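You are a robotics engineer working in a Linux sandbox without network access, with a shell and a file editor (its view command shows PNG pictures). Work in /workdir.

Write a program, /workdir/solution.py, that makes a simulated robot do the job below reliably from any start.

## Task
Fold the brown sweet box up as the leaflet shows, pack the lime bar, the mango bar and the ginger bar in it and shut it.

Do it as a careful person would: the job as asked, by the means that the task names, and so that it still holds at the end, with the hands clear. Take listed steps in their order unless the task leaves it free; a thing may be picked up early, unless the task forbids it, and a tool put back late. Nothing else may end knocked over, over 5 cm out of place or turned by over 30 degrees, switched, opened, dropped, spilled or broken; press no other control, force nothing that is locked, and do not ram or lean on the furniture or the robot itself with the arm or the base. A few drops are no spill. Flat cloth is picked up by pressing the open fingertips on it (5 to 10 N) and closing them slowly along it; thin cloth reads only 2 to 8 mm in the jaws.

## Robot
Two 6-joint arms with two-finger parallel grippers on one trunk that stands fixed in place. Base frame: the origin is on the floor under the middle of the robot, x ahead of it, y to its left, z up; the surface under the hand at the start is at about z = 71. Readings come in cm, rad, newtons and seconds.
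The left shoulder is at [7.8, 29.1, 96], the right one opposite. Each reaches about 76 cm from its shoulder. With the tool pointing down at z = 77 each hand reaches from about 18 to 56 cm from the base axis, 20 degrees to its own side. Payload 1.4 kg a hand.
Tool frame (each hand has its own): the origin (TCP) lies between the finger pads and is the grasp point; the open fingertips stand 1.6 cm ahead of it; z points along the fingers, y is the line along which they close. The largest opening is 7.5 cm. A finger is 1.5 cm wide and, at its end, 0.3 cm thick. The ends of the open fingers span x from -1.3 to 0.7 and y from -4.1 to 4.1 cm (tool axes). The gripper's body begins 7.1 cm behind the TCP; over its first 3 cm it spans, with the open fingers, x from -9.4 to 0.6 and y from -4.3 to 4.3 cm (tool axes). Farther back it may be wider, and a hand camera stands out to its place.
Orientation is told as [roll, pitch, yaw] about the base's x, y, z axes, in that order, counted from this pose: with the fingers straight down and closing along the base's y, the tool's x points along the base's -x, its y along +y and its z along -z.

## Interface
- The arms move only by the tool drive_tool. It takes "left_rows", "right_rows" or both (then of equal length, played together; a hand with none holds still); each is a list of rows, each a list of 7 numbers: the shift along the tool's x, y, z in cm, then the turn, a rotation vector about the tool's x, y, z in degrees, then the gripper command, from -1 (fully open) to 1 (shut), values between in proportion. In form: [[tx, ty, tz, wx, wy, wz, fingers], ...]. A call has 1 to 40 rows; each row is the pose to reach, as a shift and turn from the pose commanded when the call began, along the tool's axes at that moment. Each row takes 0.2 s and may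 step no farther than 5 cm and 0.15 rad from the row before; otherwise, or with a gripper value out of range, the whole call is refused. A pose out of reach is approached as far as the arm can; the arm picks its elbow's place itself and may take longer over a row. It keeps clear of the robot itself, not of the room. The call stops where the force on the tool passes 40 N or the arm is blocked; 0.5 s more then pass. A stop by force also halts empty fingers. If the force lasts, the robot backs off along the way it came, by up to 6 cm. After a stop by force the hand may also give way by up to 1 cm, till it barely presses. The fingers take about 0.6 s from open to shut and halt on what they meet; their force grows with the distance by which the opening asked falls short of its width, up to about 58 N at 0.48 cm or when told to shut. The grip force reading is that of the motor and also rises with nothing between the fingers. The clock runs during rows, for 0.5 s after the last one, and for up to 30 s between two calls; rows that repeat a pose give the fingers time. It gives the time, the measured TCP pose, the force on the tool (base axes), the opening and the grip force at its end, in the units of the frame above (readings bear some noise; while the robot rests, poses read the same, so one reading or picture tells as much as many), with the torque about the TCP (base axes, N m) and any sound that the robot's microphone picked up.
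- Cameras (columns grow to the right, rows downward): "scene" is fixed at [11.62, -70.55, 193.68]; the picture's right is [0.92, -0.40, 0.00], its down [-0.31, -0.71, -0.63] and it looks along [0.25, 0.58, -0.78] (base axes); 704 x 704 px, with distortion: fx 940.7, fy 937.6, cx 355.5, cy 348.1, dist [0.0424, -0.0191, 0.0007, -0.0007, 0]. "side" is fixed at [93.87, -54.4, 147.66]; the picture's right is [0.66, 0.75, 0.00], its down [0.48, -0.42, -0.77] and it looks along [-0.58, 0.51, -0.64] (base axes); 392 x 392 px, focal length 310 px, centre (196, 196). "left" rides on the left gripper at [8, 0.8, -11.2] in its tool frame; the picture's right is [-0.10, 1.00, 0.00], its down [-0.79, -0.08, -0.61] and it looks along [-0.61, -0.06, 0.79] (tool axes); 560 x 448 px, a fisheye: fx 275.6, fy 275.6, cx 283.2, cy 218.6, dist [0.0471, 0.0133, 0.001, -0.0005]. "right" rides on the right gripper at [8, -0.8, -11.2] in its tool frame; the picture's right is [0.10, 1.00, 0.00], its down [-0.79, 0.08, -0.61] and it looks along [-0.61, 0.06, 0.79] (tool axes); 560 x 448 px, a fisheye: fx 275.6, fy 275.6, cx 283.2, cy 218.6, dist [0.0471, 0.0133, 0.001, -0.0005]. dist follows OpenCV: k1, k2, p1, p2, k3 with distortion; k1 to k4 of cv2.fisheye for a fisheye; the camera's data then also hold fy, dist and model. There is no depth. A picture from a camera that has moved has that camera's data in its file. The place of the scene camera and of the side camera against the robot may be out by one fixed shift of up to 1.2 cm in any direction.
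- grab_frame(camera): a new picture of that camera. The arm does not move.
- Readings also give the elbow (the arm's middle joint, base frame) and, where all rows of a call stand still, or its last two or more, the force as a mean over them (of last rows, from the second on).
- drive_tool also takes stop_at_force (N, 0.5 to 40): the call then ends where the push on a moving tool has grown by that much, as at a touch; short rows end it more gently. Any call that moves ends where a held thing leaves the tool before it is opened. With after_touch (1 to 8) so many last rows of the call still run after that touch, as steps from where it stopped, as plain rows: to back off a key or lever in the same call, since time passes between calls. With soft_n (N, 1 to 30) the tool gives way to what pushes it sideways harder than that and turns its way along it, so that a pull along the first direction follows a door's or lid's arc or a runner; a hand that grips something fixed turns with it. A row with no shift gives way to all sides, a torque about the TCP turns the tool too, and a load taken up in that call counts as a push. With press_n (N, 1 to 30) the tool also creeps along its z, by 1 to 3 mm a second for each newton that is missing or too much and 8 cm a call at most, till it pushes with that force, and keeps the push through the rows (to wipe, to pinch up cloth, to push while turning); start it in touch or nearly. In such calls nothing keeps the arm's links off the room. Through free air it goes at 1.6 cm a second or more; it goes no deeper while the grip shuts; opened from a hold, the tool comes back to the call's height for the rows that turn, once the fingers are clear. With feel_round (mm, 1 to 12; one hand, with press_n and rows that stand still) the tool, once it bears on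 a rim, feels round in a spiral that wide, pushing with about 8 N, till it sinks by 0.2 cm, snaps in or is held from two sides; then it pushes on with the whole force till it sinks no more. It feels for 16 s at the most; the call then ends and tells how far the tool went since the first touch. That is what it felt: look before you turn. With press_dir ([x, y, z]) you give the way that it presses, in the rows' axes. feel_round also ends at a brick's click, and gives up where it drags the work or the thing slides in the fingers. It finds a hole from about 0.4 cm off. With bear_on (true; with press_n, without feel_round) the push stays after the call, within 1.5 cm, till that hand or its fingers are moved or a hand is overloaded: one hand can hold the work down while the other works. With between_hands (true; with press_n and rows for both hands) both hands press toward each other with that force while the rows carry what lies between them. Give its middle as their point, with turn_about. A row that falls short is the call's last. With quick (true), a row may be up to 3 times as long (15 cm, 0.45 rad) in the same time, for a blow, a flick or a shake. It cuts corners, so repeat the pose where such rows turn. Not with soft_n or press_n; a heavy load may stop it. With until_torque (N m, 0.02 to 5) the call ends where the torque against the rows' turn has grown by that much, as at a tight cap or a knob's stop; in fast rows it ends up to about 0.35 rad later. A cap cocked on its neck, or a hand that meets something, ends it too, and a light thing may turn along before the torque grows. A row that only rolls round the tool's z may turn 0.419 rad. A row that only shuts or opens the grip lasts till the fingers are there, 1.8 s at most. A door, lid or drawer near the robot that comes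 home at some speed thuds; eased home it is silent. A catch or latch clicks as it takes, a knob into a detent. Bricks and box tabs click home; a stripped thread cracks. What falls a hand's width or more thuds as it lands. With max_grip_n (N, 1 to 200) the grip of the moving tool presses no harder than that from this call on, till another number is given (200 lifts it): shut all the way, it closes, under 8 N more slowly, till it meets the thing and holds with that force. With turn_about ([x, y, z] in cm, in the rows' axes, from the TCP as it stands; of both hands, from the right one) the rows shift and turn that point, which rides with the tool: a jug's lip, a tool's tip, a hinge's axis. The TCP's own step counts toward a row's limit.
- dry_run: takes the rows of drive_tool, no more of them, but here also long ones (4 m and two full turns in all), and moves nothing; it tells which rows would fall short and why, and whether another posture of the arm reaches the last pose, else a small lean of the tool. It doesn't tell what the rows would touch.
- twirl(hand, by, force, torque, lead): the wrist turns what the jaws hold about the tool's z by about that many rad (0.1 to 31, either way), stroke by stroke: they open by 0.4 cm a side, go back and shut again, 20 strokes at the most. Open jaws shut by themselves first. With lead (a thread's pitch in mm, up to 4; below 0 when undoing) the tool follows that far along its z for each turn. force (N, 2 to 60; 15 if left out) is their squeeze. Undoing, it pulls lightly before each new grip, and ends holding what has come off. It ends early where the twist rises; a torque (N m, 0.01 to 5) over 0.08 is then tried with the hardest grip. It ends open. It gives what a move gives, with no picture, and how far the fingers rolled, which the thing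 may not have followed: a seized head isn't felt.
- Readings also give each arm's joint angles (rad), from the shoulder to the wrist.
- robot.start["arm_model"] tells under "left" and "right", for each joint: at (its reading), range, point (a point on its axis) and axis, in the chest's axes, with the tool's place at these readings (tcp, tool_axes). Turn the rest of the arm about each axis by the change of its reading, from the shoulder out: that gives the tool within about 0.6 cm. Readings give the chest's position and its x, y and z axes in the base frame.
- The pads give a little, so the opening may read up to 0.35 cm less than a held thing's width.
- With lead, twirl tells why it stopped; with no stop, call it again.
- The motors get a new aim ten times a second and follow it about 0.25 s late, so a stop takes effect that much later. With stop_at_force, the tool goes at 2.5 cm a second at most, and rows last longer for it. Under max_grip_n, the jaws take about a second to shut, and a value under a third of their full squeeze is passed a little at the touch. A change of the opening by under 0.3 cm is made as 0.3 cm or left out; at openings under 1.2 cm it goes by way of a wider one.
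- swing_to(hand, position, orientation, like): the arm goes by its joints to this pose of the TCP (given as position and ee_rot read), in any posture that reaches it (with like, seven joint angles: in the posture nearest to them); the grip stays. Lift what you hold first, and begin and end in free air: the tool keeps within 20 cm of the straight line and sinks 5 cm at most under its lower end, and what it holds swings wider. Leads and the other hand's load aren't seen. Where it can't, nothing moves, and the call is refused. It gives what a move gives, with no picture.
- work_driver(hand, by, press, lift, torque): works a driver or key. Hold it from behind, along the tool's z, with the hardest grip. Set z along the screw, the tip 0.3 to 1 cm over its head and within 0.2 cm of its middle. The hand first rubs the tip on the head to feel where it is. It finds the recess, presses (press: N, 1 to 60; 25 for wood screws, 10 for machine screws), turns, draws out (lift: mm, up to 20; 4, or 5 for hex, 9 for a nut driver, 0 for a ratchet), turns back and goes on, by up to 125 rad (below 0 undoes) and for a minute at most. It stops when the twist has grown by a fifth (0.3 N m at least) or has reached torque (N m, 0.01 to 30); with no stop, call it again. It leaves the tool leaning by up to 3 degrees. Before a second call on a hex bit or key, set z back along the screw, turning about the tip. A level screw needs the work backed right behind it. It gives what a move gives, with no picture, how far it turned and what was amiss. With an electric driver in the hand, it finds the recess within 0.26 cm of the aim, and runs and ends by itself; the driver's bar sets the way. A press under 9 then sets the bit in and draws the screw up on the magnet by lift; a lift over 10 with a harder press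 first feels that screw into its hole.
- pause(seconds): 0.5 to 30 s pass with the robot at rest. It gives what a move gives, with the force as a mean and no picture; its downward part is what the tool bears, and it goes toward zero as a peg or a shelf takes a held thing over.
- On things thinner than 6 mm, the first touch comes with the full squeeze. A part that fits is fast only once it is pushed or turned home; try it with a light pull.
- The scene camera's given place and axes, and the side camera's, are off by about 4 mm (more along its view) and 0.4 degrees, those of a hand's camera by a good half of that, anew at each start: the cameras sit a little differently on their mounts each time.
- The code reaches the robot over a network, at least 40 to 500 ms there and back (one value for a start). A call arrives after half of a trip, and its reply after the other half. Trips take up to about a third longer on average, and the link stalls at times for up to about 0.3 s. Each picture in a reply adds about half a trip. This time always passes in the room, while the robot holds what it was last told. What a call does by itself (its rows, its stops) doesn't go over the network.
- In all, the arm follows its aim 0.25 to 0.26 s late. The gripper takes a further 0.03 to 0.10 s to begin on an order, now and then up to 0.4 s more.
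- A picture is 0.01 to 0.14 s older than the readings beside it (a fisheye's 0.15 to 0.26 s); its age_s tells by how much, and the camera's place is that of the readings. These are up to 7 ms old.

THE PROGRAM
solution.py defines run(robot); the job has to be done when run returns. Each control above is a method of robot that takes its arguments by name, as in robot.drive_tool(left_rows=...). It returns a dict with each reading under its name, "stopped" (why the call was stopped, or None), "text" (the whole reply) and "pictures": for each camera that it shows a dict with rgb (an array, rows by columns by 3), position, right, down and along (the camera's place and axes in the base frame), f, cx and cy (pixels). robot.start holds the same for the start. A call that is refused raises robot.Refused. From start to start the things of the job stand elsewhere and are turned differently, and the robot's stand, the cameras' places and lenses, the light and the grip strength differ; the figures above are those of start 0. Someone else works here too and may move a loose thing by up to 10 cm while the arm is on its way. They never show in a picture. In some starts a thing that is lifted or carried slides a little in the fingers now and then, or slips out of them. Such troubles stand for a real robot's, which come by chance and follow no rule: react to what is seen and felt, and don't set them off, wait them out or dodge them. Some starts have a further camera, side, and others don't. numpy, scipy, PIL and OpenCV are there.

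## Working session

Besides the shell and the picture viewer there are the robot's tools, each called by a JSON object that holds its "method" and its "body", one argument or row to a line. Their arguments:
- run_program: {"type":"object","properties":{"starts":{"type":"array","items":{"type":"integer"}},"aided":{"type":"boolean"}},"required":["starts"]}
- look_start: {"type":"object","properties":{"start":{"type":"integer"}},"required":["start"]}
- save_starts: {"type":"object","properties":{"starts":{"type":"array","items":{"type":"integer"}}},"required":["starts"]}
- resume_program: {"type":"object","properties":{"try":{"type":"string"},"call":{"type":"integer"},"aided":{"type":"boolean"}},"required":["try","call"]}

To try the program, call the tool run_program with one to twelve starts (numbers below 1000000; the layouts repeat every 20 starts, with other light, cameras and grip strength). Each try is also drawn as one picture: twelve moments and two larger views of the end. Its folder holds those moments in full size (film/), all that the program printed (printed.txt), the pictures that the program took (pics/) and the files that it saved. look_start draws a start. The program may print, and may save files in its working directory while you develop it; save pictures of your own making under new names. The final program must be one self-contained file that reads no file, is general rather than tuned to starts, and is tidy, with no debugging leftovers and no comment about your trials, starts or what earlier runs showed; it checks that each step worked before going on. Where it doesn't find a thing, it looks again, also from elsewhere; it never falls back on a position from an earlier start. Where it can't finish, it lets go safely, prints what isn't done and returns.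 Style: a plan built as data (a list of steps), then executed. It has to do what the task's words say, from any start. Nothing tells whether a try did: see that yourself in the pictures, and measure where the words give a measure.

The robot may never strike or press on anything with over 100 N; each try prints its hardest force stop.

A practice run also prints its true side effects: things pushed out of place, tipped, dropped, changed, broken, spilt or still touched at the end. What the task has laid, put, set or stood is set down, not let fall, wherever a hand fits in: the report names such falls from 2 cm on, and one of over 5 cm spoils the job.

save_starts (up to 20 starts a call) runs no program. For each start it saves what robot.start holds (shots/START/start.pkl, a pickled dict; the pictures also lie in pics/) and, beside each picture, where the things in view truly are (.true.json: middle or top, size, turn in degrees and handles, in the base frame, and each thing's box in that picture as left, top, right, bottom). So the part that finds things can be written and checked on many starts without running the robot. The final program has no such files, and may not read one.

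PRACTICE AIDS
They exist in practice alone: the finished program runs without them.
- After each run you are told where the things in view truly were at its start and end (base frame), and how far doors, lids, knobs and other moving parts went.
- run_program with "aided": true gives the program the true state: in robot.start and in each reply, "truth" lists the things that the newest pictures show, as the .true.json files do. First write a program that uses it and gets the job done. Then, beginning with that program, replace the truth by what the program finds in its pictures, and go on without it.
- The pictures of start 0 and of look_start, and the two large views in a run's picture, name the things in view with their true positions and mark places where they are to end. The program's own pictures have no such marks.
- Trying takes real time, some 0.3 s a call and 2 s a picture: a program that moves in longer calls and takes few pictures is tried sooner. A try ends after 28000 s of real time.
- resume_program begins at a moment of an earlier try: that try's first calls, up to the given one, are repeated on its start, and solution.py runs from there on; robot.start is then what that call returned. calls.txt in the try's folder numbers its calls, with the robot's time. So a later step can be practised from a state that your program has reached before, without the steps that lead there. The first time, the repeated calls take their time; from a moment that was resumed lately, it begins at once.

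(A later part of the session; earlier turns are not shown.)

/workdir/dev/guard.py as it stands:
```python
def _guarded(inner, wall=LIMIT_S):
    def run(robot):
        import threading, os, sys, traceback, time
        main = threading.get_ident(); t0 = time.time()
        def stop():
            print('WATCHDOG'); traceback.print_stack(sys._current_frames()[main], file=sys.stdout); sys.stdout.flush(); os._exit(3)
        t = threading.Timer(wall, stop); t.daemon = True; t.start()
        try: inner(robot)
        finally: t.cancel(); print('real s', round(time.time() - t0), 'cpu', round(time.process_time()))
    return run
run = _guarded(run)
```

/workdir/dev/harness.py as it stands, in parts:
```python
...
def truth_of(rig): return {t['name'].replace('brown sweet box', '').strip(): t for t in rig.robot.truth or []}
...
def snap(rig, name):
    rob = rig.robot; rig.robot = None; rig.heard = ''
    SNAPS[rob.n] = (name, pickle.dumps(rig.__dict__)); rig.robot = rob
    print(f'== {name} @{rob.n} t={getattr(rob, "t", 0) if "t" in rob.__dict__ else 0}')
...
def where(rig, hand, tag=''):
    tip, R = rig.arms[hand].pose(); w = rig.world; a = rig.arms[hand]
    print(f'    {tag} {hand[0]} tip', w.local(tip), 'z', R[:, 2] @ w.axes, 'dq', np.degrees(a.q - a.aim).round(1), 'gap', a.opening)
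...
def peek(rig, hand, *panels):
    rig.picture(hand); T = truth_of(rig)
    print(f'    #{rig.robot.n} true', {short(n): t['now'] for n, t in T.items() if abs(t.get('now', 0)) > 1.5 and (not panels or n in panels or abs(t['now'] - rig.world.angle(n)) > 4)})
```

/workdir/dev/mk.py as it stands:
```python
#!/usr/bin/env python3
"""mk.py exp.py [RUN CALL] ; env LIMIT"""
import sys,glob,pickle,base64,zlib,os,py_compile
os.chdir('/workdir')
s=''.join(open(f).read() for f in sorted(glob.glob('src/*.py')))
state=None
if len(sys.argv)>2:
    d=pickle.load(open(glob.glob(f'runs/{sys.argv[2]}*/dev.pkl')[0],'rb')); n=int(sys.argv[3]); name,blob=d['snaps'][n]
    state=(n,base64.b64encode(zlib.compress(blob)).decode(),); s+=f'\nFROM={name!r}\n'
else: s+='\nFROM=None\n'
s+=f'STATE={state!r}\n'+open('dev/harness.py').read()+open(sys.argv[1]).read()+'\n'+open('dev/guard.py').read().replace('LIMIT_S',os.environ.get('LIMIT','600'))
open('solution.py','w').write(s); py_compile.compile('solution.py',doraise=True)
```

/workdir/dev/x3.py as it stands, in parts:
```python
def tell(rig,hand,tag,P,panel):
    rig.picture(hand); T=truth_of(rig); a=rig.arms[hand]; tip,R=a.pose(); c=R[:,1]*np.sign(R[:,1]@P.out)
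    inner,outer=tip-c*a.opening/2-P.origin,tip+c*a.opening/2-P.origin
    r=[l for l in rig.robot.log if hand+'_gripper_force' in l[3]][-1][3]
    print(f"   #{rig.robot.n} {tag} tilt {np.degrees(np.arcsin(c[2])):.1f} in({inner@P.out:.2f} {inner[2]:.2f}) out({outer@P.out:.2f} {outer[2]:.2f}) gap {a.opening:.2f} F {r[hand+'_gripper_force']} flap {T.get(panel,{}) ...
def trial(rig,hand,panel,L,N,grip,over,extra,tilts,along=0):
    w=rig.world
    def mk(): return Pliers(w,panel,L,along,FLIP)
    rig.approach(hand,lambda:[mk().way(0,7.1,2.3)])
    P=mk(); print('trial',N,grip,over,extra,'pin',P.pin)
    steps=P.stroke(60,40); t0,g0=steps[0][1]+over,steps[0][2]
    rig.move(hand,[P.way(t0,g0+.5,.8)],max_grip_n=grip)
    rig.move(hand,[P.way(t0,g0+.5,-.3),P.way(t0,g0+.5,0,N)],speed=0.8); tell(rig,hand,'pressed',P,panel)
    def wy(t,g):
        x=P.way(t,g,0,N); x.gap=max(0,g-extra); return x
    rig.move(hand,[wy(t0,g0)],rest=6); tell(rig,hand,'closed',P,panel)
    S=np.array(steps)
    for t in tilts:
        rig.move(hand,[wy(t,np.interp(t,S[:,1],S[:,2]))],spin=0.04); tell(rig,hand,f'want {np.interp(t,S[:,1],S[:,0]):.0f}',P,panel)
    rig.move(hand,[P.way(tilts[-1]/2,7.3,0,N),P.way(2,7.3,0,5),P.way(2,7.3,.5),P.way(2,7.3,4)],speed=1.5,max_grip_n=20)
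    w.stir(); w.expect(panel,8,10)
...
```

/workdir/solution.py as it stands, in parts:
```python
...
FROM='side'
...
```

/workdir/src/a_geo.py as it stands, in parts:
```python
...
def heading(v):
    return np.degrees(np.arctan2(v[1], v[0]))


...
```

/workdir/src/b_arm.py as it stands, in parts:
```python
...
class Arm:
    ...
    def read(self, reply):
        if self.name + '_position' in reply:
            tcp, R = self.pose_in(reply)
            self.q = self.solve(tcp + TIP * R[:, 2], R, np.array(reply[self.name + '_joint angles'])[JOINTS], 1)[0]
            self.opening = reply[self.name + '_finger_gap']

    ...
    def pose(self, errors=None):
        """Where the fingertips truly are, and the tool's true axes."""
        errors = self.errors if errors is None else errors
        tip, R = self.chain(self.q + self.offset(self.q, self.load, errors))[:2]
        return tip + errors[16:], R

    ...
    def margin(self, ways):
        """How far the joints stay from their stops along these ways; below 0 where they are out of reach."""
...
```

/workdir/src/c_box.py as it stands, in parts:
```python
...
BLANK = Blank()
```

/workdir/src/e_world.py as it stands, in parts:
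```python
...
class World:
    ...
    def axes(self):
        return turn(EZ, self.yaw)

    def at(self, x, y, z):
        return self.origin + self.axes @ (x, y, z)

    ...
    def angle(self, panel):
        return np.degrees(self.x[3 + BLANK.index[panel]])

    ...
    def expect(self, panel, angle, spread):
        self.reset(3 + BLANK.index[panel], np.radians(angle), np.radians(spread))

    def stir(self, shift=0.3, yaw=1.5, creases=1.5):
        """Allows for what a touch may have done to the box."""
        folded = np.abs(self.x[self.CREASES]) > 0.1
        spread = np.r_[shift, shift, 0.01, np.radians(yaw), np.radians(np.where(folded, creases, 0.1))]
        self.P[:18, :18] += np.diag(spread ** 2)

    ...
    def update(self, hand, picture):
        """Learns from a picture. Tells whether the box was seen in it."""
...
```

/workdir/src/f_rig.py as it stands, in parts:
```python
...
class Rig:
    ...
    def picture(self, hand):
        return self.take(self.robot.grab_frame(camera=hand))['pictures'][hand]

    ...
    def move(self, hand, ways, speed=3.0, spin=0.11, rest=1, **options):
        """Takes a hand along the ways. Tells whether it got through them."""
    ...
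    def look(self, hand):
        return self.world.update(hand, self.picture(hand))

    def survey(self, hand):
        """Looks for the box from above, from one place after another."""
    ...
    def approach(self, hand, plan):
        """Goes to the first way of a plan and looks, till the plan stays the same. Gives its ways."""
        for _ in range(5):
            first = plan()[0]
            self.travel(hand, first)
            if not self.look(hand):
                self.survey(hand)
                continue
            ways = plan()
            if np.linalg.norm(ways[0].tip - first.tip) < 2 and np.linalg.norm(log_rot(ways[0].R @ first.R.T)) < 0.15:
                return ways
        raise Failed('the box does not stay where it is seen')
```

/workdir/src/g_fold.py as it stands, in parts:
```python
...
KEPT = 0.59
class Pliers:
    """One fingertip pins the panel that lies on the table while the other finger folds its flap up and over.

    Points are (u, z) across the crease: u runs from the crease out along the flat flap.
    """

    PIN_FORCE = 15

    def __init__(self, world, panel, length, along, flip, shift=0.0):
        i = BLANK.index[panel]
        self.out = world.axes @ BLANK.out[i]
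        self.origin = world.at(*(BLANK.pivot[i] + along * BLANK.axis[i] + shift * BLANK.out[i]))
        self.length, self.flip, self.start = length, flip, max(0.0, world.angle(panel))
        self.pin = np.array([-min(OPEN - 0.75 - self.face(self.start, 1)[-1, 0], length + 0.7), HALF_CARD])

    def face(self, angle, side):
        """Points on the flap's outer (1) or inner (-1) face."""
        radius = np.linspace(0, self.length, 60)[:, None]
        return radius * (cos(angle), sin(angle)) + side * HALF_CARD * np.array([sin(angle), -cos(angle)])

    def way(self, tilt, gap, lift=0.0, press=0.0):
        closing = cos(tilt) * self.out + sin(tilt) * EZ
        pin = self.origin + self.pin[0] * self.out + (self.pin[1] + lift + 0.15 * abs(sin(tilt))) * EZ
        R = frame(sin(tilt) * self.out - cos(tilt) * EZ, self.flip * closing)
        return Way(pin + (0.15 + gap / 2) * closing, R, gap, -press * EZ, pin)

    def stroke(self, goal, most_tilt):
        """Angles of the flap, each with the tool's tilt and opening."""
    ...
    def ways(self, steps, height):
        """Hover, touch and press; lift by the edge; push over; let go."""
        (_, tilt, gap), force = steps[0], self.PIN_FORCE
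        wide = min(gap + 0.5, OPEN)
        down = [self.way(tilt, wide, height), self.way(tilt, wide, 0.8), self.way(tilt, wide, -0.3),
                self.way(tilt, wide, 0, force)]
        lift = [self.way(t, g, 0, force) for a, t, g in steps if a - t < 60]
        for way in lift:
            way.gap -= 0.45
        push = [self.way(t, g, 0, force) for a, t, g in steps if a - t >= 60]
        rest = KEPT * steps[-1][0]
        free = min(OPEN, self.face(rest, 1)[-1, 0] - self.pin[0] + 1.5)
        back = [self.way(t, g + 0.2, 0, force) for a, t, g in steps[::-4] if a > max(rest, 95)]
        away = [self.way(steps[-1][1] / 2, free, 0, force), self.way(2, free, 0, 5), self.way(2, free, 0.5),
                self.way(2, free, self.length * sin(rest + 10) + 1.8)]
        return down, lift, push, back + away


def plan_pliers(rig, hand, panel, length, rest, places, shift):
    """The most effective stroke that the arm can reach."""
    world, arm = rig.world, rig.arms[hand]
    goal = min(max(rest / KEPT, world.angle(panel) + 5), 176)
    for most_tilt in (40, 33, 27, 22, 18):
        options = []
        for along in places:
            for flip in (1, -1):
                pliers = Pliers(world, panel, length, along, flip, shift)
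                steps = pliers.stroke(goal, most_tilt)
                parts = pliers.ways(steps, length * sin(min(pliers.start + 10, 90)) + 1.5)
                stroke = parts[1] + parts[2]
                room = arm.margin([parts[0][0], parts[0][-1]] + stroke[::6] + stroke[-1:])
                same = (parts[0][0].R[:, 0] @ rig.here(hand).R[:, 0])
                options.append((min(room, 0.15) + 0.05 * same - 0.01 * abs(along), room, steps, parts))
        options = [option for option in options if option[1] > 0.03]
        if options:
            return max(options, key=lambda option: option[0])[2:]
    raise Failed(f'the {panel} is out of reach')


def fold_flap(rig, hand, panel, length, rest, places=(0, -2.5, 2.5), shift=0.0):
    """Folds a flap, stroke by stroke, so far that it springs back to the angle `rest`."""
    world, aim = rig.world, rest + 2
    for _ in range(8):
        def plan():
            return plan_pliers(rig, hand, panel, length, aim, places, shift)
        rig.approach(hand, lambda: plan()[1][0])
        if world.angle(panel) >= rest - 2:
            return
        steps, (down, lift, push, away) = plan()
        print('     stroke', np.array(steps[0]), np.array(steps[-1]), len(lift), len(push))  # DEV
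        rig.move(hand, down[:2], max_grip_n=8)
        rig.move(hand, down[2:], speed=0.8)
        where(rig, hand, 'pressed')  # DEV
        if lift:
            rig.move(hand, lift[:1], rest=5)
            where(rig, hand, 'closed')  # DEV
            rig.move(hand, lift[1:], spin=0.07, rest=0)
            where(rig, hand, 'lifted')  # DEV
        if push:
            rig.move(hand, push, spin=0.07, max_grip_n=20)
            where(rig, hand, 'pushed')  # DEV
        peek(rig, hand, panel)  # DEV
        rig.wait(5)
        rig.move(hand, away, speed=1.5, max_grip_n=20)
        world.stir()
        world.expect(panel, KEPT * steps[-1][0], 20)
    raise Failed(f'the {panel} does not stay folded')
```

{"method": "resume_program", "body": {
  "try": "025_start1",
  "call": 2,
  "aided": true
}}

```text
start 1: the program ran to its end; ended at 46 s after 43 calls; force stops 0; side effects: none; picture: runs/026_start1/film.png
truly, at the start (base frame, cm): brown sweet box middle [48.5, 18.4, 73.1], turned -6.0 degrees; lime bar middle [40.9, -11.4, 74.7], turned -91.0 degrees; brown sweet box inside top [48.5, 18.5, 73.3], turned -6.0 degrees; mango bar middle [48.9, -11.4, 74.7], turned -91.0 degrees; ginger bar middle [56.9, -11.5, 74.7], turned -91.0 degrees; brown sweet box left side middle [38.0, 19.6, 73.1], turned to -0.0 degrees (shut 90.0, open 0.0); brown sweet box left front ear middle [36.9, 9.9, 73.1], turned to -0.0 degrees (shut 90.0, open 0.0); brown sweet box left back ear middle [39.1, 29.0, 73.1], turned to 0.0 degrees (shut 90.0, open 0.0); sweets board middle [48.9, -11.4, 73.4], turned -91.0 degrees; brown sweet box front wall middle [47.4, 8.9, 73.1], turned to -0.0 degrees (shut 90.0, open 0.0); brown sweet box wall top middle [47.1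, 6.2, 73.1], turned to -0.0 degrees (shut 90.0, open 0.0); brown sweet box back wall middle [49.5, 27.8, 73.1], turned to -0.0 degrees (shut 90.0, open 0.0); brown sweet box inner wall middle [46.8, 3.6, 73.1], turned to 0.0 degrees (shut 90.0, open 0.0); brown sweet box left lid wing middle [41.2, 38.2, 73.1], turned to 0.0 degrees (shut 90.0, open 0.0); brown sweet box right side middle [58.9, 17.2, 73.1], turned to -0.0 degrees (shut 90.0, open 0.0); brown sweet box lid middle [50.6, 36.8, 73.1], turned to 0.0 degrees (shut 90.0, open 0.0)
truly, at the end (base frame, cm): brown sweet box middle [47.9, 18.5, 73.2], turned -7.0 degrees; lime bar middle [40.9, -11.4, 74.7], turned -91.0 degrees; brown sweet box inside top [48.0, 18.7, 73.3], turned -7.0 degrees; mango bar middle [48.9, -11.4, 74.7], turned -91.0 degrees; ginger bar middle [56.9, -11.5, 74.7], turned -91.0 degrees; brown sweet box left side middle [37.5, 19.8, 73.2], turned to 1.2 degrees (shut 90.0, open 0.0); brown sweet box left back ear middle [38.7, 29.2, 73.2], turned to 0.0 degrees (shut 90.0, open 0.0); brown sweet box left front ear middle [36.3, 10.2, 73.2], turned to -0.0 degrees (shut 90.0, open 0.0); brown sweet box front wall middle [46.8, 9.1, 73.2], turned to 0.1 degrees (shut 90.0, open 0.0); brown sweet box back wall middle [49.1, 28.0, 73.2], turned to -0.0 degrees (shut 90.0, open 0.0); brown sweet box wall top middle [46.4, 6.4, 73.2], turned to 0.0 degrees (shut 90.0, open 0.0); brown sweet box inner wall middle [46.1, 3.8, 73.2], turned to 0.0 degrees (shut 90.0, open 0.0); brown sweet box left lid wing middle [40.8, 38.4, 73.2], turned to 0.0 degrees (shut 90.0, open 0.0); brown sweet box right side middle [58.4, 17.3, 73.2], turned to 0.0 degrees (shut 90.0, open 0.0); brown sweet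 box lid middle [50.2, 36.9, 73.1], turned to -0.0 degrees (shut 90.0, open 0.0); brown sweet box right back ear middle [59.5, 26.7, 73.2], turned to 0.1 degrees (shut 90.0, open 0.0)
truly, parts that move: brown sweet box left side turns from 90 (shut) to 0 (open) degrees: -0 at the start, -0 to 15.8 on the way, 1.2 at the end; brown sweet box left front ear turns from 90 (shut) to 0 (open) degrees: -0 at the start, -0 to -0 on the way, -0 at the end; brown sweet box left back ear turns from 90 (shut) to 0 (open) degrees: 0 at the start, 0 to 0 on the way, 0 at the end; brown sweet box front wall turns from 90 (shut) to 0 (open) degrees: -0 at the start, -0 to 0.1 on the way, 0.1 at the end; brown sweet box wall top turns from 90 (shut) to 0 (open) degrees: -0 at the start, -0 to -0 on the way, 0 at the end; brown sweet box back wall turns from 90 (shut) to 0 (open) degrees: -0 at the start, -0 to -0 on the way, -0 at the end; brown sweet box inner wall turns from 90 (shut) to 0 (open) degrees: 0 at the start, 0 to 0 on the way, 0 at the end; brown sweet box left lid wing turns from 90 (shut) to 0 (open) degrees: 0 at the start, 0 to 0 on the way, 0 at the end
real s 66 cpu 1
```

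```bash
cd /workdir && cat $(ls -d runs/* | tail -1)/out.txt
```

```text
  #4 l 0.91/85 box 46.8 17.8 -6 err(-1.7 -0.6 -0.2 -0 t0)
trial 15 8 0 1.5 pin [-2.02  0.15]
   #7 pressed tilt -2.1 in(-1.72 0.11) out(5.44 -0.15) gap 7.16 F 0.1 flap 0.0
   #9 closed tilt -1.5 in(-1.56 0.06) out(4.88 -0.11) gap 6.45 F 6.6 flap 0.6
   #11 want 4 tilt 1.0 in(-1.51 0.07) out(4.92 0.18) gap 6.43 F 6.0 flap 4.1
   #13 want 6 tilt 2.8 in(-1.54 0.08) out(4.89 0.39) gap 6.43 F 5.1 flap 6.7
   #15 want 9 tilt 4.5 in(-1.21 0.08) out(4.15 0.51) gap 5.38 F 0.0 flap 0.0
   #17 want 14 tilt 7.0 in(-1.13 0.08) out(3.89 0.70) gap 5.06 F 0.0 flap 0.0
   #19 want 18 tilt 10.1 in(-1.14 0.09) out(3.84 0.98) gap 5.06 F 0.1 flap 0.0
   #21 want 24 tilt 14.3 in(-1.17 0.08) out(3.73 1.33) gap 5.06 F 0.1 flap 0.0
  #24 l 0.92/88 box 46.6 17.7 -6 err(-1.8 -0.7 -0.2 1 t0)
trial 20 6 0 7 pin [-2.02  0.15]
   #27 pressed tilt -1.6 in(-1.63 -0.10) out(5.55 -0.29) gap 7.18 F 0.1 flap 0.0
   #29 closed tilt -1.3 in(-1.37 -0.01) out(4.76 -0.14) gap 6.13 F 16.6 flap 1.5
   #31 want 4 tilt 1.4 in(-1.09 0.02) out(4.71 0.16) gap 5.80 F 12.4 flap 4.6
   #33 want 6 tilt 3.3 in(-0.92 0.01) out(4.59 0.33) gap 5.52 F 8.2 flap 6.5
   #35 want 9 tilt 5.1 in(-0.89 0.02) out(4.61 0.51) gap 5.52 F 7.0 flap 8.7
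   #37 want 14 tilt 8.4 in(-0.90 0.00) out(4.54 0.81) gap 5.50 F 6.1 flap 12.5
   #39 want 18 tilt 11.1 in(-0.91 0.02) out(4.47 1.07) gap 5.48 F 4.8 flap 15.8
   #41 want 24 tilt 13.9 in(-0.74 0.04) out(2.87 0.93) gap 3.72 F 0.0 flap 1.2
   #43 want 32 tilt 17.7 in(-0.09 0.08) out(-0.09 0.08) gap 0.00 F 12.8 flap 1.2
  #45 l 0.89/97 box 46.2 17.8 -7 err(-1.7 -0.7 -0.2 0 t0)
```

```bash
cd /workdir && python3 - <<'EOF'
s=open('dev/x3.py').read()
s=s[:s.index('def trial')]+'''def trial(rig,hand,panel,L,N,grip,s0,s1,goal,spin,along=0):
    w=rig.world
    def mk(): return Pliers(w,panel,L,along,FLIP)
    rig.approach(hand,lambda:[mk().way(0,7.1,2.3)])
    P=mk(); print('trial',N,grip,s0,s1,goal,spin,'pin',P.pin)
    steps=P.stroke(goal,40); t0,g0=steps[0][1],steps[0][2]
    rig.move(hand,[P.way(t0,g0+.5,.8)],max_grip_n=grip)
    rig.move(hand,[P.way(t0,g0+.5,-.3),P.way(t0,g0+.5,0,N)],speed=0.8); tell(rig,hand,'pressed',P,panel)
    p0=P.pin[0]; ways=[]
    for k,(a,_,_) in enumerate(steps):
        s=s0+(s1-s0)*k/(len(steps)-1); P.pin[0]=p0+s
        e=P.face(a,1)[-1]-P.pin; x=P.way(heading(e) if k else t0,np.linalg.norm(e)-.15,0,N); x.gap-=.3; ways.append(x)
    rig.move(hand,ways[:1],rest=3); tell(rig,hand,'closed',P,panel)
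    n=len(ways)//2
    rig.move(hand,ways[1:n:2],spin=spin,rest=0); tell(rig,hand,f'want {steps[n-1][0]:.0f}',P,panel)
    rig.move(hand,ways[n::2],spin=spin,rest=0); tell(rig,hand,f'want {steps[-1][0]:.0f}',P,panel)
    P.pin[0]=p0
    rig.move(hand,[P.way(15,7.3,0,N),P.way(2,7.3,0,5),P.way(2,7.3,.5),P.way(2,7.3,4)],speed=1.5,max_grip_n=20)
    w.stir(); w.expect(panel,8,10)
FLIP=1
def main(rig):
    global FLIP
    w=rig.world
    FLIP=max((1,-1),key=lambda f:rig.arms['left'].margin([Pliers(w,'left side',4.73,0,f).way(t,7,0,15) for t in (0,25)]))
    trial(rig,'left','left side',4.73,18,30,.2,1.2,35,0.11)
    trial(rig,'left','left side',4.73,18,30,.2,1.2,45,0.11)
    rig.look('left')
'''
open('dev/x3.py','w').write(s)
EOF
dev/mk.py dev/x3.py 025 2
```

```text
(no output)
```

{"method": "resume_program", "body": {
  "try": "025_start1",
  "call": 2,
  "aided": true
}}

```text
start 1: the program ran to its end; ended at 36 s after 25 calls; force stops 0; side effects: none; picture: runs/027_start1/film.png
truly, at the start (base frame, cm): brown sweet box middle [48.5, 18.4, 73.1], turned -6.0 degrees; lime bar middle [40.9, -11.4, 74.7], turned -91.0 degrees; brown sweet box inside top [48.5, 18.5, 73.3], turned -6.0 degrees; mango bar middle [48.9, -11.4, 74.7], turned -91.0 degrees; ginger bar middle [56.9, -11.5, 74.7], turned -91.0 degrees; brown sweet box left side middle [38.0, 19.6, 73.1], turned to -0.0 degrees (shut 90.0, open 0.0); brown sweet box left front ear middle [36.9, 9.9, 73.1], turned to -0.0 degrees (shut 90.0, open 0.0); brown sweet box left back ear middle [39.1, 29.0, 73.1], turned to 0.0 degrees (shut 90.0, open 0.0); sweets board middle [48.9, -11.4, 73.4], turned -91.0 degrees; brown sweet box front wall middle [47.4, 8.9, 73.1], turned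 to -0.0 degrees (shut 90.0, open 0.0); brown sweet box wall top middle [47.1, 6.2, 73.1], turned to -0.0 degrees (shut 90.0, open 0.0); brown sweet box back wall middle [49.5, 27.8, 73.1], turned to -0.0 degrees (shut 90.0, open 0.0); brown sweet box inner wall middle [46.8, 3.6, 73.1], turned to 0.0 degrees (shut 90.0, open 0.0); brown sweet box left lid wing middle [41.2, 38.2, 73.1], turned to 0.0 degrees (shut 90.0, open 0.0); brown sweet box right side middle [58.9, 17.2, 73.1], turned to -0.0 degrees (shut 90.0, open 0.0); brown sweet box lid middle [50.6, 36.8, 73.1], turned to 0.0 degrees (shut 90.0, open 0.0)
truly, at the end (base frame, cm): brown sweet box middle [48.6, 18.5, 73.2], turned -6.0 degrees; lime bar middle [40.9, -11.4, 74.7], turned -91.0 degrees; brown sweet box inside top [48.6, 18.6, 73.3], turned -6.0 degrees; mango bar middle [48.9, -11.4, 74.7], turned -91.0 degrees; ginger bar middle [56.9, -11.5, 74.7], turned -91.0 degrees; brown sweet box left side middle [38.1, 19.7, 73.2], turned to 0.2 degrees (shut 90.0, open 0.0); brown sweet box left front ear middle [37.1, 10.0, 73.2], turned to 0.0 degrees (shut 90.0, open 0.0); brown sweet box left back ear middle [39.2, 29.1, 73.2], turned to 0.1 degrees (shut 90.0, open 0.0); brown sweet box front wall middle [47.5, 9.0, 73.2], turned to 0.1 degrees (shut 90.0, open 0.0); brown sweet box back wall middle [49.7, 27.9, 73.2], turned to 0.0 degrees (shut 90.0, open 0.0); brown sweet box wall top middle [47.2, 6.3, 73.2], turned to -0.0 degrees (shut 90.0, open 0.0); brown sweet box inner wall middle [46.9, 3.7, 73.2], turned to -0.0 degrees (shut 90.0, open 0.0); brown sweet box left lid wing middle [41.3, 38.2, 73.2], turned to 0.0 degrees (shut 90.0, open 0.0); brown sweet box right side middle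 [59.0, 17.3, 73.2], turned to 0.0 degrees (shut 90.0, open 0.0); brown sweet box lid middle [50.7, 36.9, 73.2], turned to -0.0 degrees (shut 90.0, open 0.0); brown sweet box right back ear middle [60.1, 26.7, 73.2], turned to 0.1 degrees (shut 90.0, open 0.0)
truly, parts that move: brown sweet box left side turns from 90 (shut) to 0 (open) degrees: -0 at the start, -0 to 15 on the way, 0.2 at the end; brown sweet box left front ear turns from 90 (shut) to 0 (open) degrees: -0 at the start, -0 to -0 on the way, 0 at the end; brown sweet box left back ear turns from 90 (shut) to 0 (open) degrees: 0 at the start, 0 to 0.1 on the way, 0.1 at the end; brown sweet box front wall turns from 90 (shut) to 0 (open) degrees: -0 at the start, -0 to 0.1 on the way, 0.1 at the end; brown sweet box wall top turns from 90 (shut) to 0 (open) degrees: -0 at the start, -0 to -0 on the way, -0 at the end; brown sweet box back wall turns from 90 (shut) to 0 (open) degrees: -0 at the start, -0 to 0.1 on the way, 0 at the end; brown sweet box inner wall turns from 90 (shut) to 0 (open) degrees: 0 at the start, 0 to 0 on the way, -0 at the end; brown sweet box left lid wing turns from 90 (shut) to 0 (open) degrees: 0 at the start, 0 to 0 on the way, 0 at the end
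real s 44 cpu 1
```

```bash
cd /workdir && cat $(ls -d runs/* | tail -1)/out.txt
```

```text
  #4 l 0.91/85 box 46.8 17.8 -6 err(-1.7 -0.6 -0.2 -0 t0)
trial 18 30 0.2 1.2 35 0.11 pin [-2.02  0.15]
   #7 pressed tilt -1.7 in(-1.53 -0.02) out(5.63 -0.23) gap 7.16 F 0.1 flap 0.0
   #9 closed tilt -1.6 in(-1.38 0.05) out(4.85 -0.13) gap 6.24 F 6.1 flap 0.7
   #11 want 16 tilt 9.9 in(-1.08 0.04) out(4.66 1.04) gap 5.82 F 12.5 flap 15.0
   #13 want 35 tilt 23.9 in(-0.92 0.03) out(3.53 2.00) gap 4.87 F 0.1 flap 0.0
  #16 l 0.92/88 box 46.8 17.7 -6 err(-1.8 -0.7 -0.3 -0 t0)
trial 18 30 0.2 1.2 45 0.11 pin [-2.02  0.15]
   #19 pressed tilt -1.7 in(-1.62 -0.03) out(5.60 -0.25) gap 7.22 F 0.1 flap 0.0
   #21 closed tilt -1.7 in(-1.39 0.04) out(4.91 -0.15) gap 6.30 F 10.1 flap 0.7
   #23 want 21 tilt 14.0 in(-1.02 0.03) out(4.35 1.37) gap 5.54 F 0.0 flap 0.2
   #25 want 45 tilt 32.5 in(-0.91 0.04) out(3.13 2.62) gap 4.79 F 0.2 flap 0.2
  #27 l 0.89/92 box 46.9 17.7 -6 err(-1.7 -0.8 -0.2 -0 t0)
```

```bash
cd /workdir && python3 - <<'EOF'
s=open('dev/x3.py').read()
s=s[:s.index('def trial')]+'''def trial(rig,hand,panel,L,N,grip,angles,along=0):
    w=rig.world
    def mk(): return Pliers(w,panel,L,along,FLIP)
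    rig.approach(hand,lambda:[mk().way(0,7.1,2.3)])
    P=mk(); print('trial',N,grip,'pin',P.pin)
    t0,g0=-2.3,6.6
    rig.move(hand,[P.way(t0,g0+.5,.8)],max_grip_n=grip)
    rig.move(hand,[P.way(t0,g0+.5,-.3),P.way(t0,g0+.5,0,N)],speed=0.8); tell(rig,hand,'pressed',P,panel)
    x=P.way(t0,g0,0,N); x.gap=0
    rig.move(hand,[x],rest=6); tell(rig,hand,'closed',P,panel)
    for a in angles:
        arm=rig.arms[hand]; P.pin[0]=max(-2,4.6-arm.opening-.15) if a<20 else P.pin[0]
        e=P.face(a,1)[-1]-P.pin; x=P.way(heading(e),np.linalg.norm(e)-.15,0,N); x.gap=0
        rig.move(hand,[x],spin=0.03,rest=0); tell(rig,hand,f'want {a:.0f}',P,panel)
        if arm.opening<2: break
    P.pin[0]=-2
    rig.move(hand,[P.way(15,7.3,0,N),P.way(2,7.3,0,5),P.way(2,7.3,.5),P.way(2,7.3,4)],speed=1.5,max_grip_n=20)
    w.stir(); w.expect(panel,8,10)
FLIP=1
def main(rig):
    global FLIP
    w=rig.world
    FLIP=max((1,-1),key=lambda f:rig.arms['left'].margin([Pliers(w,'left side',4.73,0,f).way(t,7,0,15) for t in (0,25)]))
    trial(rig,'left','left side',4.73,28,12,(4,8,12,14,16,18,20,23,26,30,35,40))
    rig.look('left')
'''
open('dev/x3.py','w').write(s)
EOF
dev/mk.py dev/x3.py 025 2
```

```text
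(no output)
```

{"method": "resume_program", "body": {
  "try": "025_start1",
  "call": 2,
  "aided": true
}}

```text
start 1: the program ran to its end; ended at 30 s after 29 calls; force stops 0; side effects: none; picture: runs/028_start1/film.png
truly, at the start (base frame, cm): brown sweet box middle [48.5, 18.4, 73.1], turned -6.0 degrees; lime bar middle [40.9, -11.4, 74.7], turned -91.0 degrees; brown sweet box inside top [48.5, 18.5, 73.3], turned -6.0 degrees; mango bar middle [48.9, -11.4, 74.7], turned -91.0 degrees; ginger bar middle [56.9, -11.5, 74.7], turned -91.0 degrees; brown sweet box left side middle [38.0, 19.6, 73.1], turned to -0.0 degrees (shut 90.0, open 0.0); brown sweet box left front ear middle [36.9, 9.9, 73.1], turned to -0.0 degrees (shut 90.0, open 0.0); brown sweet box left back ear middle [39.1, 29.0, 73.1], turned to 0.0 degrees (shut 90.0, open 0.0); sweets board middle [48.9, -11.4, 73.4], turned -91.0 degrees; brown sweet box front wall middle [47.4, 8.9, 73.1], turned to -0.0 degrees (shut 90.0, open 0.0); brown sweet box wall top middle [47.1, 6.2, 73.1], turned to -0.0 degrees (shut 90.0, open 0.0); brown sweet box back wall middle [49.5, 27.8, 73.1], turned to -0.0 degrees (shut 90.0, open 0.0); brown sweet box inner wall middle [46.8, 3.6, 73.1], turned to 0.0 degrees (shut 90.0, open 0.0); brown sweet box left lid wing middle [41.2, 38.2, 73.1], turned to 0.0 degrees (shut 90.0, open 0.0); brown sweet box right side middle [58.9, 17.2, 73.1], turned to -0.0 degrees (shut 90.0, open 0.0); brown sweet box lid middle [50.6, 36.8, 73.1], turned to 0.0 degrees (shut 90.0, open 0.0)
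truly, at the end (base frame, cm): brown sweet box middle [48.1, 18.5, 73.2], turned -7.0 degrees; lime bar middle [40.9, -11.4, 74.7], turned -91.0 degrees; brown sweet box inside top [48.1, 18.7, 73.3], turned -7.0 degrees; mango bar middle [48.9, -11.4, 74.7], turned -91.0 degrees; ginger bar middle [56.9, -11.5, 74.7], turned -91.0 degrees; brown sweet box left side middle [37.6, 19.7, 73.3], turned to 4.6 degrees (shut 90.0, open 0.0); brown sweet box left back ear middle [38.7, 29.1, 73.3], turned to 0.0 degrees (shut 90.0, open 0.0); brown sweet box left front ear middle [36.5, 10.1, 73.3], turned to -0.0 degrees (shut 90.0, open 0.0); brown sweet box back wall middle [49.2, 28.0, 73.2], turned to 0.0 degrees (shut 90.0, open 0.0); brown sweet box front wall middle [47.0, 9.1, 73.2], turned to 0.0 degrees (shut 90.0, open 0.0); brown sweet box wall top middle [46.7, 6.4, 73.2], turned to -0.0 degrees (shut 90.0, open 0.0); brown sweet box inner wall middle [46.4, 3.8, 73.2], turned to -0.0 degrees (shut 90.0, open 0.0); brown sweet box left lid wing middle [40.8, 38.3, 73.2], turned to 0.0 degrees (shut 90.0, open 0.0); brown sweet box right side middle [58.5, 17.3, 73.2], turned to 0.0 degrees (shut 90.0, open 0.0); brown sweet box lid middle [50.2, 36.9, 73.2], turned to -0.0 degrees (shut 90.0, open 0.0); brown sweet box right back ear middle [59.6, 26.7, 73.2], turned to 0.0 degrees (shut 90.0, open 0.0)
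truly, parts that move: brown sweet box left side turns from 90 (shut) to 0 (open) degrees: -0 at the start, -0 to 19.7 on the way, 4.6 at the end; brown sweet box left front ear turns from 90 (shut) to 0 (open) degrees: -0 at the start, -0 to -0 on the way, -0 at the end; brown sweet box left back ear turns from 90 (shut) to 0 (open) degrees: 0 at the start, 0 to 0 on the way, 0 at the end; brown sweet box front wall turns from 90 (shut) to 0 (open) degrees: -0 at the start, -0 to -0 on the way, 0 at the end; brown sweet box wall top turns from 90 (shut) to 0 (open) degrees: -0 at the start, -0 to -0 on the way, -0 at the end; brown sweet box back wall turns from 90 (shut) to 0 (open) degrees: -0 at the start, -0 to -0 on the way, 0 at the end; brown sweet box inner wall turns from 90 (shut) to 0 (open) degrees: 0 at the start, 0 to 0 on the way, -0 at the end; brown sweet box left lid wing turns from 90 (shut) to 0 (open) degrees: 0 at the start, 0 to 0 on the way, 0 at the end
real s 47 cpu 1
```

```bash
cd /workdir && cat $(ls -d runs/* | tail -1)/out.txt
```

```text
  #4 l 0.91/85 box 46.8 17.8 -6 err(-1.7 -0.6 -0.2 -0 t0)
trial 28 12 pin [-2.02  0.15]
   #7 pressed tilt -1.3 in(-1.48 -0.33) out(5.74 -0.49) gap 7.22 F 1.9 flap 0.0
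   #9 closed tilt -1.1 in(-1.37 -0.34) out(5.17 -0.46) gap 6.55 F 15.0 flap 0.3
   #11 want 4 tilt 0.9 in(-1.39 -0.22) out(5.14 -0.12) gap 6.53 F 14.4 flap 3.5
   #13 want 8 tilt 3.9 in(-1.45 -0.14) out(5.05 0.30) gap 6.51 F 13.0 flap 7.9
   #15 want 12 tilt 6.9 in(-1.43 -0.17) out(5.02 0.61) gap 6.49 F 11.8 flap 12.0
   #17 want 14 tilt 8.2 in(-1.42 -0.16) out(4.98 0.77) gap 6.47 F 10.8 flap 13.9
   #19 want 16 tilt 9.7 in(-1.47 -0.11) out(4.91 0.99) gap 6.47 F 10.3 flap 16.1
   #21 want 18 tilt 10.8 in(-1.51 -0.11) out(4.83 1.09) gap 6.45 F 8.6 flap 17.7
   #23 want 20 tilt 12.1 in(-1.62 -0.11) out(4.67 1.24) gap 6.43 F 8.2 flap 19.7
   #25 want 23 tilt 13.5 in(-1.29 -0.10) out(3.49 1.05) gap 4.91 F 0.1 flap 4.6
   #27 want 26 tilt 14.2 in(-1.19 -0.04) out(1.94 0.75) gap 3.23 F 0.1 flap 4.6
   #29 want 30 tilt 15.6 in(-0.82 -0.06) out(0.03 0.18) gap 0.88 F 0.0 flap 4.6
  #31 l 0.90/96 box 46.3 17.8 -6 err(-1.8 -0.7 -0.2 1 t0) ls 4/5
```

```bash
cd /workdir && python3 - <<'EOF'
s=open('dev/x3.py').read()
s=s.replace("rig.move(hand,[x],spin=0.03,rest=0); tell","rig.move(hand,[x],spin=0.03,rest=0,max_grip_n=grip+(a>14)*(a-14)*0.1); tell")
s=s.replace("(4,8,12,14,16,18,20,23,26,30,35,40)","(5,10,14,18,22,26,30,35,40,45)").replace("4.73,28,12","4.73,26,13")
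s=s.replace("P.pin[0]=max(-2,4.6-arm.opening-.15) if a<20 else P.pin[0]","P.pin[0]=max(-2,4.6-arm.opening-.15) if a<8 else P.pin[0]")
open('dev/x3.py','w').write(s)
EOF
dev/mk.py dev/x3.py 025 2
```

```text
(no output)
```

{"method": "resume_program", "body": {
  "try": "025_start1",
  "call": 2,
  "aided": true
}}

```text
start 1: the program ran to its end; ended at 30 s after 27 calls; force stops 0; side effects: none; picture: runs/029_start1/film.png
truly, at the start (base frame, cm): brown sweet box middle [48.5, 18.4, 73.1], turned -6.0 degrees; lime bar middle [40.9, -11.4, 74.7], turned -91.0 degrees; brown sweet box inside top [48.5, 18.5, 73.3], turned -6.0 degrees; mango bar middle [48.9, -11.4, 74.7], turned -91.0 degrees; ginger bar middle [56.9, -11.5, 74.7], turned -91.0 degrees; brown sweet box left side middle [38.0, 19.6, 73.1], turned to -0.0 degrees (shut 90.0, open 0.0); brown sweet box left front ear middle [36.9, 9.9, 73.1], turned to -0.0 degrees (shut 90.0, open 0.0); brown sweet box left back ear middle [39.1, 29.0, 73.1], turned to 0.0 degrees (shut 90.0, open 0.0); sweets board middle [48.9, -11.4, 73.4], turned -91.0 degrees; brown sweet box front wall middle [47.4, 8.9, 73.1], turned to -0.0 degrees (shut 90.0, open 0.0); brown sweet box wall top middle [47.1, 6.2, 73.1], turned to -0.0 degrees (shut 90.0, open 0.0); brown sweet box back wall middle [49.5, 27.8, 73.1], turned to -0.0 degrees (shut 90.0, open 0.0); brown sweet box inner wall middle [46.8, 3.6, 73.1], turned to 0.0 degrees (shut 90.0, open 0.0); brown sweet box left lid wing middle [41.2, 38.2, 73.1], turned to 0.0 degrees (shut 90.0, open 0.0); brown sweet box right side middle [58.9, 17.2, 73.1], turned to -0.0 degrees (shut 90.0, open 0.0); brown sweet box lid middle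 [50.6, 36.8, 73.1], turned to 0.0 degrees (shut 90.0, open 0.0)
truly, at the end (base frame, cm): brown sweet box middle [48.2, 18.5, 73.2], turned -7.0 degrees; lime bar middle [40.9, -11.4, 74.7], turned -91.0 degrees; brown sweet box inside top [48.2, 18.7, 73.3], turned -7.0 degrees; mango bar middle [48.9, -11.4, 74.7], turned -91.0 degrees; ginger bar middle [56.9, -11.5, 74.7], turned -91.0 degrees; brown sweet box left side middle [37.8, 19.7, 73.6], turned to 10.2 degrees (shut 90.0, open 0.0); brown sweet box left back ear middle [38.9, 29.1, 73.6], turned to 0.0 degrees (shut 90.0, open 0.0); brown sweet box left front ear middle [36.7, 10.0, 73.6], turned to -0.0 degrees (shut 90.0, open 0.0); brown sweet box front wall middle [47.1, 9.0, 73.2], turned to 0.0 degrees (shut 90.0, open 0.0); brown sweet box back wall middle [49.3, 28.0, 73.2], turned to 0.0 degrees (shut 90.0, open 0.0); brown sweet box wall top middle [46.8, 6.4, 73.2], turned to -0.0 degrees (shut 90.0, open 0.0); brown sweet box inner wall middle [46.5, 3.7, 73.2], turned to -0.0 degrees (shut 90.0, open 0.0); brown sweet box left lid wing middle [41.0, 38.3, 73.2], turned to 0.0 degrees (shut 90.0, open 0.0); brown sweet box right side middle [58.6, 17.3, 73.2], turned to -0.0 degrees (shut 90.0, open 0.0); brown sweet box lid middle [50.4, 36.9, 73.2], turned to -0.0 degrees (shut 90.0, open 0.0); brown sweet box right back ear middle [59.7, 26.7, 73.2], turned to 0.0 degrees (shut 90.0, open 0.0)
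truly, parts that move: brown sweet box left side turns from 90 (shut) to 0 (open) degrees: -0 at the start, -0 to 27.9 on the way, 10.2 at the end; brown sweet box left front ear turns from 90 (shut) to 0 (open) degrees: -0 at the start, -0 to -0 on the way, -0 at the end; brown sweet box left back ear turns from 90 (shut) to 0 (open) degrees: 0 at the start, 0 to 0 on the way, 0 at the end; brown sweet box front wall turns from 90 (shut) to 0 (open) degrees: -0 at the start, -0 to -0 on the way, 0 at the end; brown sweet box wall top turns from 90 (shut) to 0 (open) degrees: -0 at the start, -0 to -0 on the way, -0 at the end; brown sweet box back wall turns from 90 (shut) to 0 (open) degrees: -0 at the start, -0 to -0 on the way, 0 at the end; brown sweet box inner wall turns from 90 (shut) to 0 (open) degrees: 0 at the start, 0 to 0 on the way, -0 at the end; brown sweet box left lid wing turns from 90 (shut) to 0 (open) degrees: 0 at the start, 0 to 0 on the way, 0 at the end
real s 47 cpu 1
```

```bash
cd /workdir && cat $(ls -d runs/* | tail -1)/out.txt
```

```text
  #4 l 0.91/85 box 46.8 17.8 -6 err(-1.7 -0.6 -0.2 -0 t0)
trial 26 13 pin [-2.02  0.15]
   #7 pressed tilt -1.6 in(-1.48 -0.10) out(5.72 -0.30) gap 7.20 F 0.9 flap 0.0
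   #9 closed tilt -1.1 in(-1.44 -0.13) out(5.00 -0.25) gap 6.45 F 15.1 flap 0.4
   #11 want 5 tilt 1.8 in(-1.39 -0.11) out(5.03 0.09) gap 6.43 F 14.3 flap 4.8
   #13 want 10 tilt 5.6 in(-1.39 -0.10) out(4.98 0.52) gap 6.40 F 12.5 flap 9.6
   #15 want 14 tilt 8.1 in(-1.44 -0.12) out(4.86 0.78) gap 6.36 F 11.2 flap 13.3
   #17 want 18 tilt 10.4 in(-1.59 -0.05) out(4.65 1.09) gap 6.34 F 9.8 flap 16.8
   #19 want 22 tilt 13.7 in(-1.58 -0.03) out(4.44 1.43) gap 6.19 F 10.8 flap 21.3
   #21 want 26 tilt 15.8 in(-1.60 -0.05) out(4.34 1.63) gap 6.17 F 9.0 flap 24.2
   #23 want 30 tilt 19.3 in(-1.32 -0.05) out(4.23 1.89) gap 5.88 F 9.3 flap 27.9
   #25 want 35 tilt 22.9 in(-0.80 -0.03) out(3.63 1.85) gap 4.81 F 0.1 flap 10.2
   #27 want 40 tilt 22.7 in(-0.39 0.02) out(-0.39 0.02) gap 0.00 F 11.1 flap 10.2
  #29 l 0.89/96 box 46.5 17.8 -7 err(-1.7 -0.7 -0.2 0 t0) ls 10/10
```

```bash
cd /workdir
python3 - <<'EOF'
s=open('src/g_fold.py').read()
s=s.replace("PIN_FORCE = 15","PIN_FORCE = 26")
s=s.replace("way.gap -= 0.45","way.gap -= 1.2")
s=s.replace("    goal = min(max(rest / KEPT, world.angle(panel) + 5), 176)\n","    goal = min(max(rest / KEPT, world.angle(panel) + 5), 176 if world.angle(panel) > 3 else 22)\n")
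s=s.replace("rig.move(hand, down[:2], max_grip_n=8)","rig.move(hand, down[:2], max_grip_n=13)")
s=s.replace("""            rig.move(hand, lift[1:], spin=0.07, rest=0)
            where(rig, hand, 'lifted')  # DEV
""","""            for k in range(1, len(lift), 4):
                rig.move(hand, lift[k:k + 4], spin=0.05, rest=0)
                tell(rig, hand, panel, steps[min(k + 3, len(lift) - 1)])  # DEV
""")
s=s.replace("""            rig.move(hand, push, spin=0.07, max_grip_n=20)
            where(rig, hand, 'pushed')  # DEV
        peek(rig, hand, panel)  # DEV
""","""            for k in range(0, len(push), 6):
                rig.move(hand, push[k:k + 6], spin=0.07, max_grip_n=25, rest=0)
                tell(rig, hand, panel, steps[len(lift) + min(k + 5, len(push) - 1)])  # DEV
""")
s=s.replace("        where(rig, hand, 'pressed')  # DEV\n","").replace("            where(rig, hand, 'closed')  # DEV\n","            tell(rig, hand, panel, steps[0])  # DEV\n")
s=s.replace("range(8)","range(5)")
open('src/g_fold.py','w').write(s)
s=open('dev/harness.py').read()
s+='''def tell(rig,hand,panel,tag=''):
    rig.picture(hand); T=truth_of(rig); a=rig.arms[hand]; tip,R=a.pose(); w=rig.world; i=BLANK.index[panel]
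    out=w.axes@BLANK.out[i]; o=w.at(*BLANK.pivot[i]); c=R[:,1]*np.sign(R[:,1]@out)
    inner,outer=tip-c*a.opening/2-o,tip+c*a.opening/2-o
    r=[l for l in rig.robot.log if hand+'_gripper_force' in l[3]][-1][3]
    print(f"   #{rig.robot.n} {np.round(tag,1) if not isinstance(tag,str) else tag} tilt {np.degrees(np.arcsin(c[2])):.1f} in({inner@out:.2f} {inner[2]:.2f}) out({outer@out:.2f} {outer[2]:.2f}) gap {a.opening:.2f} F {r[hand+'_gripper_force']} flap {T.get(panel,{}).get('now')}")
'''
open('dev/harness.py','w').write(s)
EOF
cat > dev/x2.py <<'EOF'
def main(rig):
    w=rig.world
    if not FROM:
        w.update('left',rig.robot.start['pictures']['left']); rig.survey('left')
    snap(rig,'side')
    fold_flap(rig,'left','left side',4.73,80)
    snap(rig,'done')
EOF
dev/mk.py dev/x2.py 025 2
```

```text
(no output)
```

{"method": "resume_program", "body": {
  "try": "025_start1",
  "call": 2,
  "aided": true
}}

```text
start 1: the program ran to its end; ended at 174 s after 106 calls; force stops 4, the hardest at 43 N; side effects: none; picture: runs/030_start1/film.png
truly, at the start (base frame, cm): brown sweet box middle [48.5, 18.4, 73.1], turned -6.0 degrees; lime bar middle [40.9, -11.4, 74.7], turned -91.0 degrees; brown sweet box inside top [48.5, 18.5, 73.3], turned -6.0 degrees; mango bar middle [48.9, -11.4, 74.7], turned -91.0 degrees; ginger bar middle [56.9, -11.5, 74.7], turned -91.0 degrees; brown sweet box left side middle [38.0, 19.6, 73.1], turned to -0.0 degrees (shut 90.0, open 0.0); brown sweet box left front ear middle [36.9, 9.9, 73.1], turned to -0.0 degrees (shut 90.0, open 0.0); brown sweet box left back ear middle [39.1, 29.0, 73.1], turned to 0.0 degrees (shut 90.0, open 0.0); sweets board middle [48.9, -11.4, 73.4], turned -91.0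 degrees; brown sweet box front wall middle [47.4, 8.9, 73.1], turned to -0.0 degrees (shut 90.0, open 0.0); brown sweet box wall top middle [47.1, 6.2, 73.1], turned to -0.0 degrees (shut 90.0, open 0.0); brown sweet box back wall middle [49.5, 27.8, 73.1], turned to -0.0 degrees (shut 90.0, open 0.0); brown sweet box inner wall middle [46.8, 3.6, 73.1], turned to 0.0 degrees (shut 90.0, open 0.0); brown sweet box left lid wing middle [41.2, 38.2, 73.1], turned to 0.0 degrees (shut 90.0, open 0.0); brown sweet box right side middle [58.9, 17.2, 73.1], turned to -0.0 degrees (shut 90.0, open 0.0); brown sweet box lid middle [50.6, 36.8, 73.1], turned to 0.0 degrees (shut 90.0, open 0.0)
truly, at the end (base frame, cm): brown sweet box middle [52.1, 16.7, 73.2], turned -12.0 degrees; lime bar middle [40.9, -11.4, 74.7], turned -91.0 degrees; brown sweet box inside top [52.2, 16.8, 73.3], turned -12.0 degrees; mango bar middle [48.9, -11.4, 74.7], turned -91.0 degrees; ginger bar middle [56.9, -11.5, 74.7], turned -91.0 degrees; brown sweet box left side middle [43.7, 18.4, 75.5], turned to 79.5 degrees (shut 90.0, open 0.0); brown sweet box left back ear middle [45.6, 27.7, 75.4], turned to -1.3 degrees (shut 90.0, open 0.0); brown sweet box left front ear middle [41.7, 8.9, 75.5], turned to -1.2 degrees (shut 90.0, open 0.0); brown sweet box back wall middle [54.1, 26.0, 73.2], turned to 0.0 degrees (shut 90.0, open 0.0); brown sweet box front wall middle [50.2, 7.3, 73.2], turned to 0.0 degrees (shut 90.0, open 0.0); brown sweet box wall top middle [49.6, 4.7, 73.2], turned to -0.0 degrees (shut 90.0, open 0.0); brown sweet box inner wall middle [49.1, 2.1, 73.2], turned to -0.0 degrees (shut 90.0, open 0.0); brown sweet box right side middle [62.4, 14.5, 73.2], turned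 to 0.4 degrees (shut 90.0, open 0.0); brown sweet box left lid wing middle [46.7, 37.0, 73.2], turned to 0.0 degrees (shut 90.0, open 0.0); brown sweet box lid middle [56.0, 34.8, 73.2], turned to -0.0 degrees (shut 90.0, open 0.0); brown sweet box right back ear middle [64.4, 23.8, 73.2], turned to 0.5 degrees (shut 90.0, open 0.0)
truly, parts that move: brown sweet box left side turns from 90 (shut) to 0 (open) degrees: -0 at the start, -0 to 135.5 on the way, 79.5 at the end; brown sweet box left front ear turns from 90 (shut) to 0 (open) degrees: -0 at the start, -2.3 to -0 on the way, -1.2 at the end; brown sweet box left back ear turns from 90 (shut) to 0 (open) degrees: 0 at the start, -2.3 to 0 on the way, -1.3 at the end; brown sweet box front wall turns from 90 (shut) to 0 (open) degrees: -0 at the start, -0 to 0.1 on the way, 0 at the end; brown sweet box wall top turns from 90 (shut) to 0 (open) degrees: -0 at the start, -0 to -0 on the way, -0 at the end; brown sweet box back wall turns from 90 (shut) to 0 (open) degrees: -0 at the start, -0 to 0.1 on the way, 0 at the end; brown sweet box inner wall turns from 90 (shut) to 0 (open) degrees: 0 at the start, 0 to 0 on the way, -0 at the end; brown sweet box left lid wing turns from 90 (shut) to 0 (open) degrees: 0 at the start, 0 to 0 on the way, 0 at the end
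real s 276 cpu 13
```

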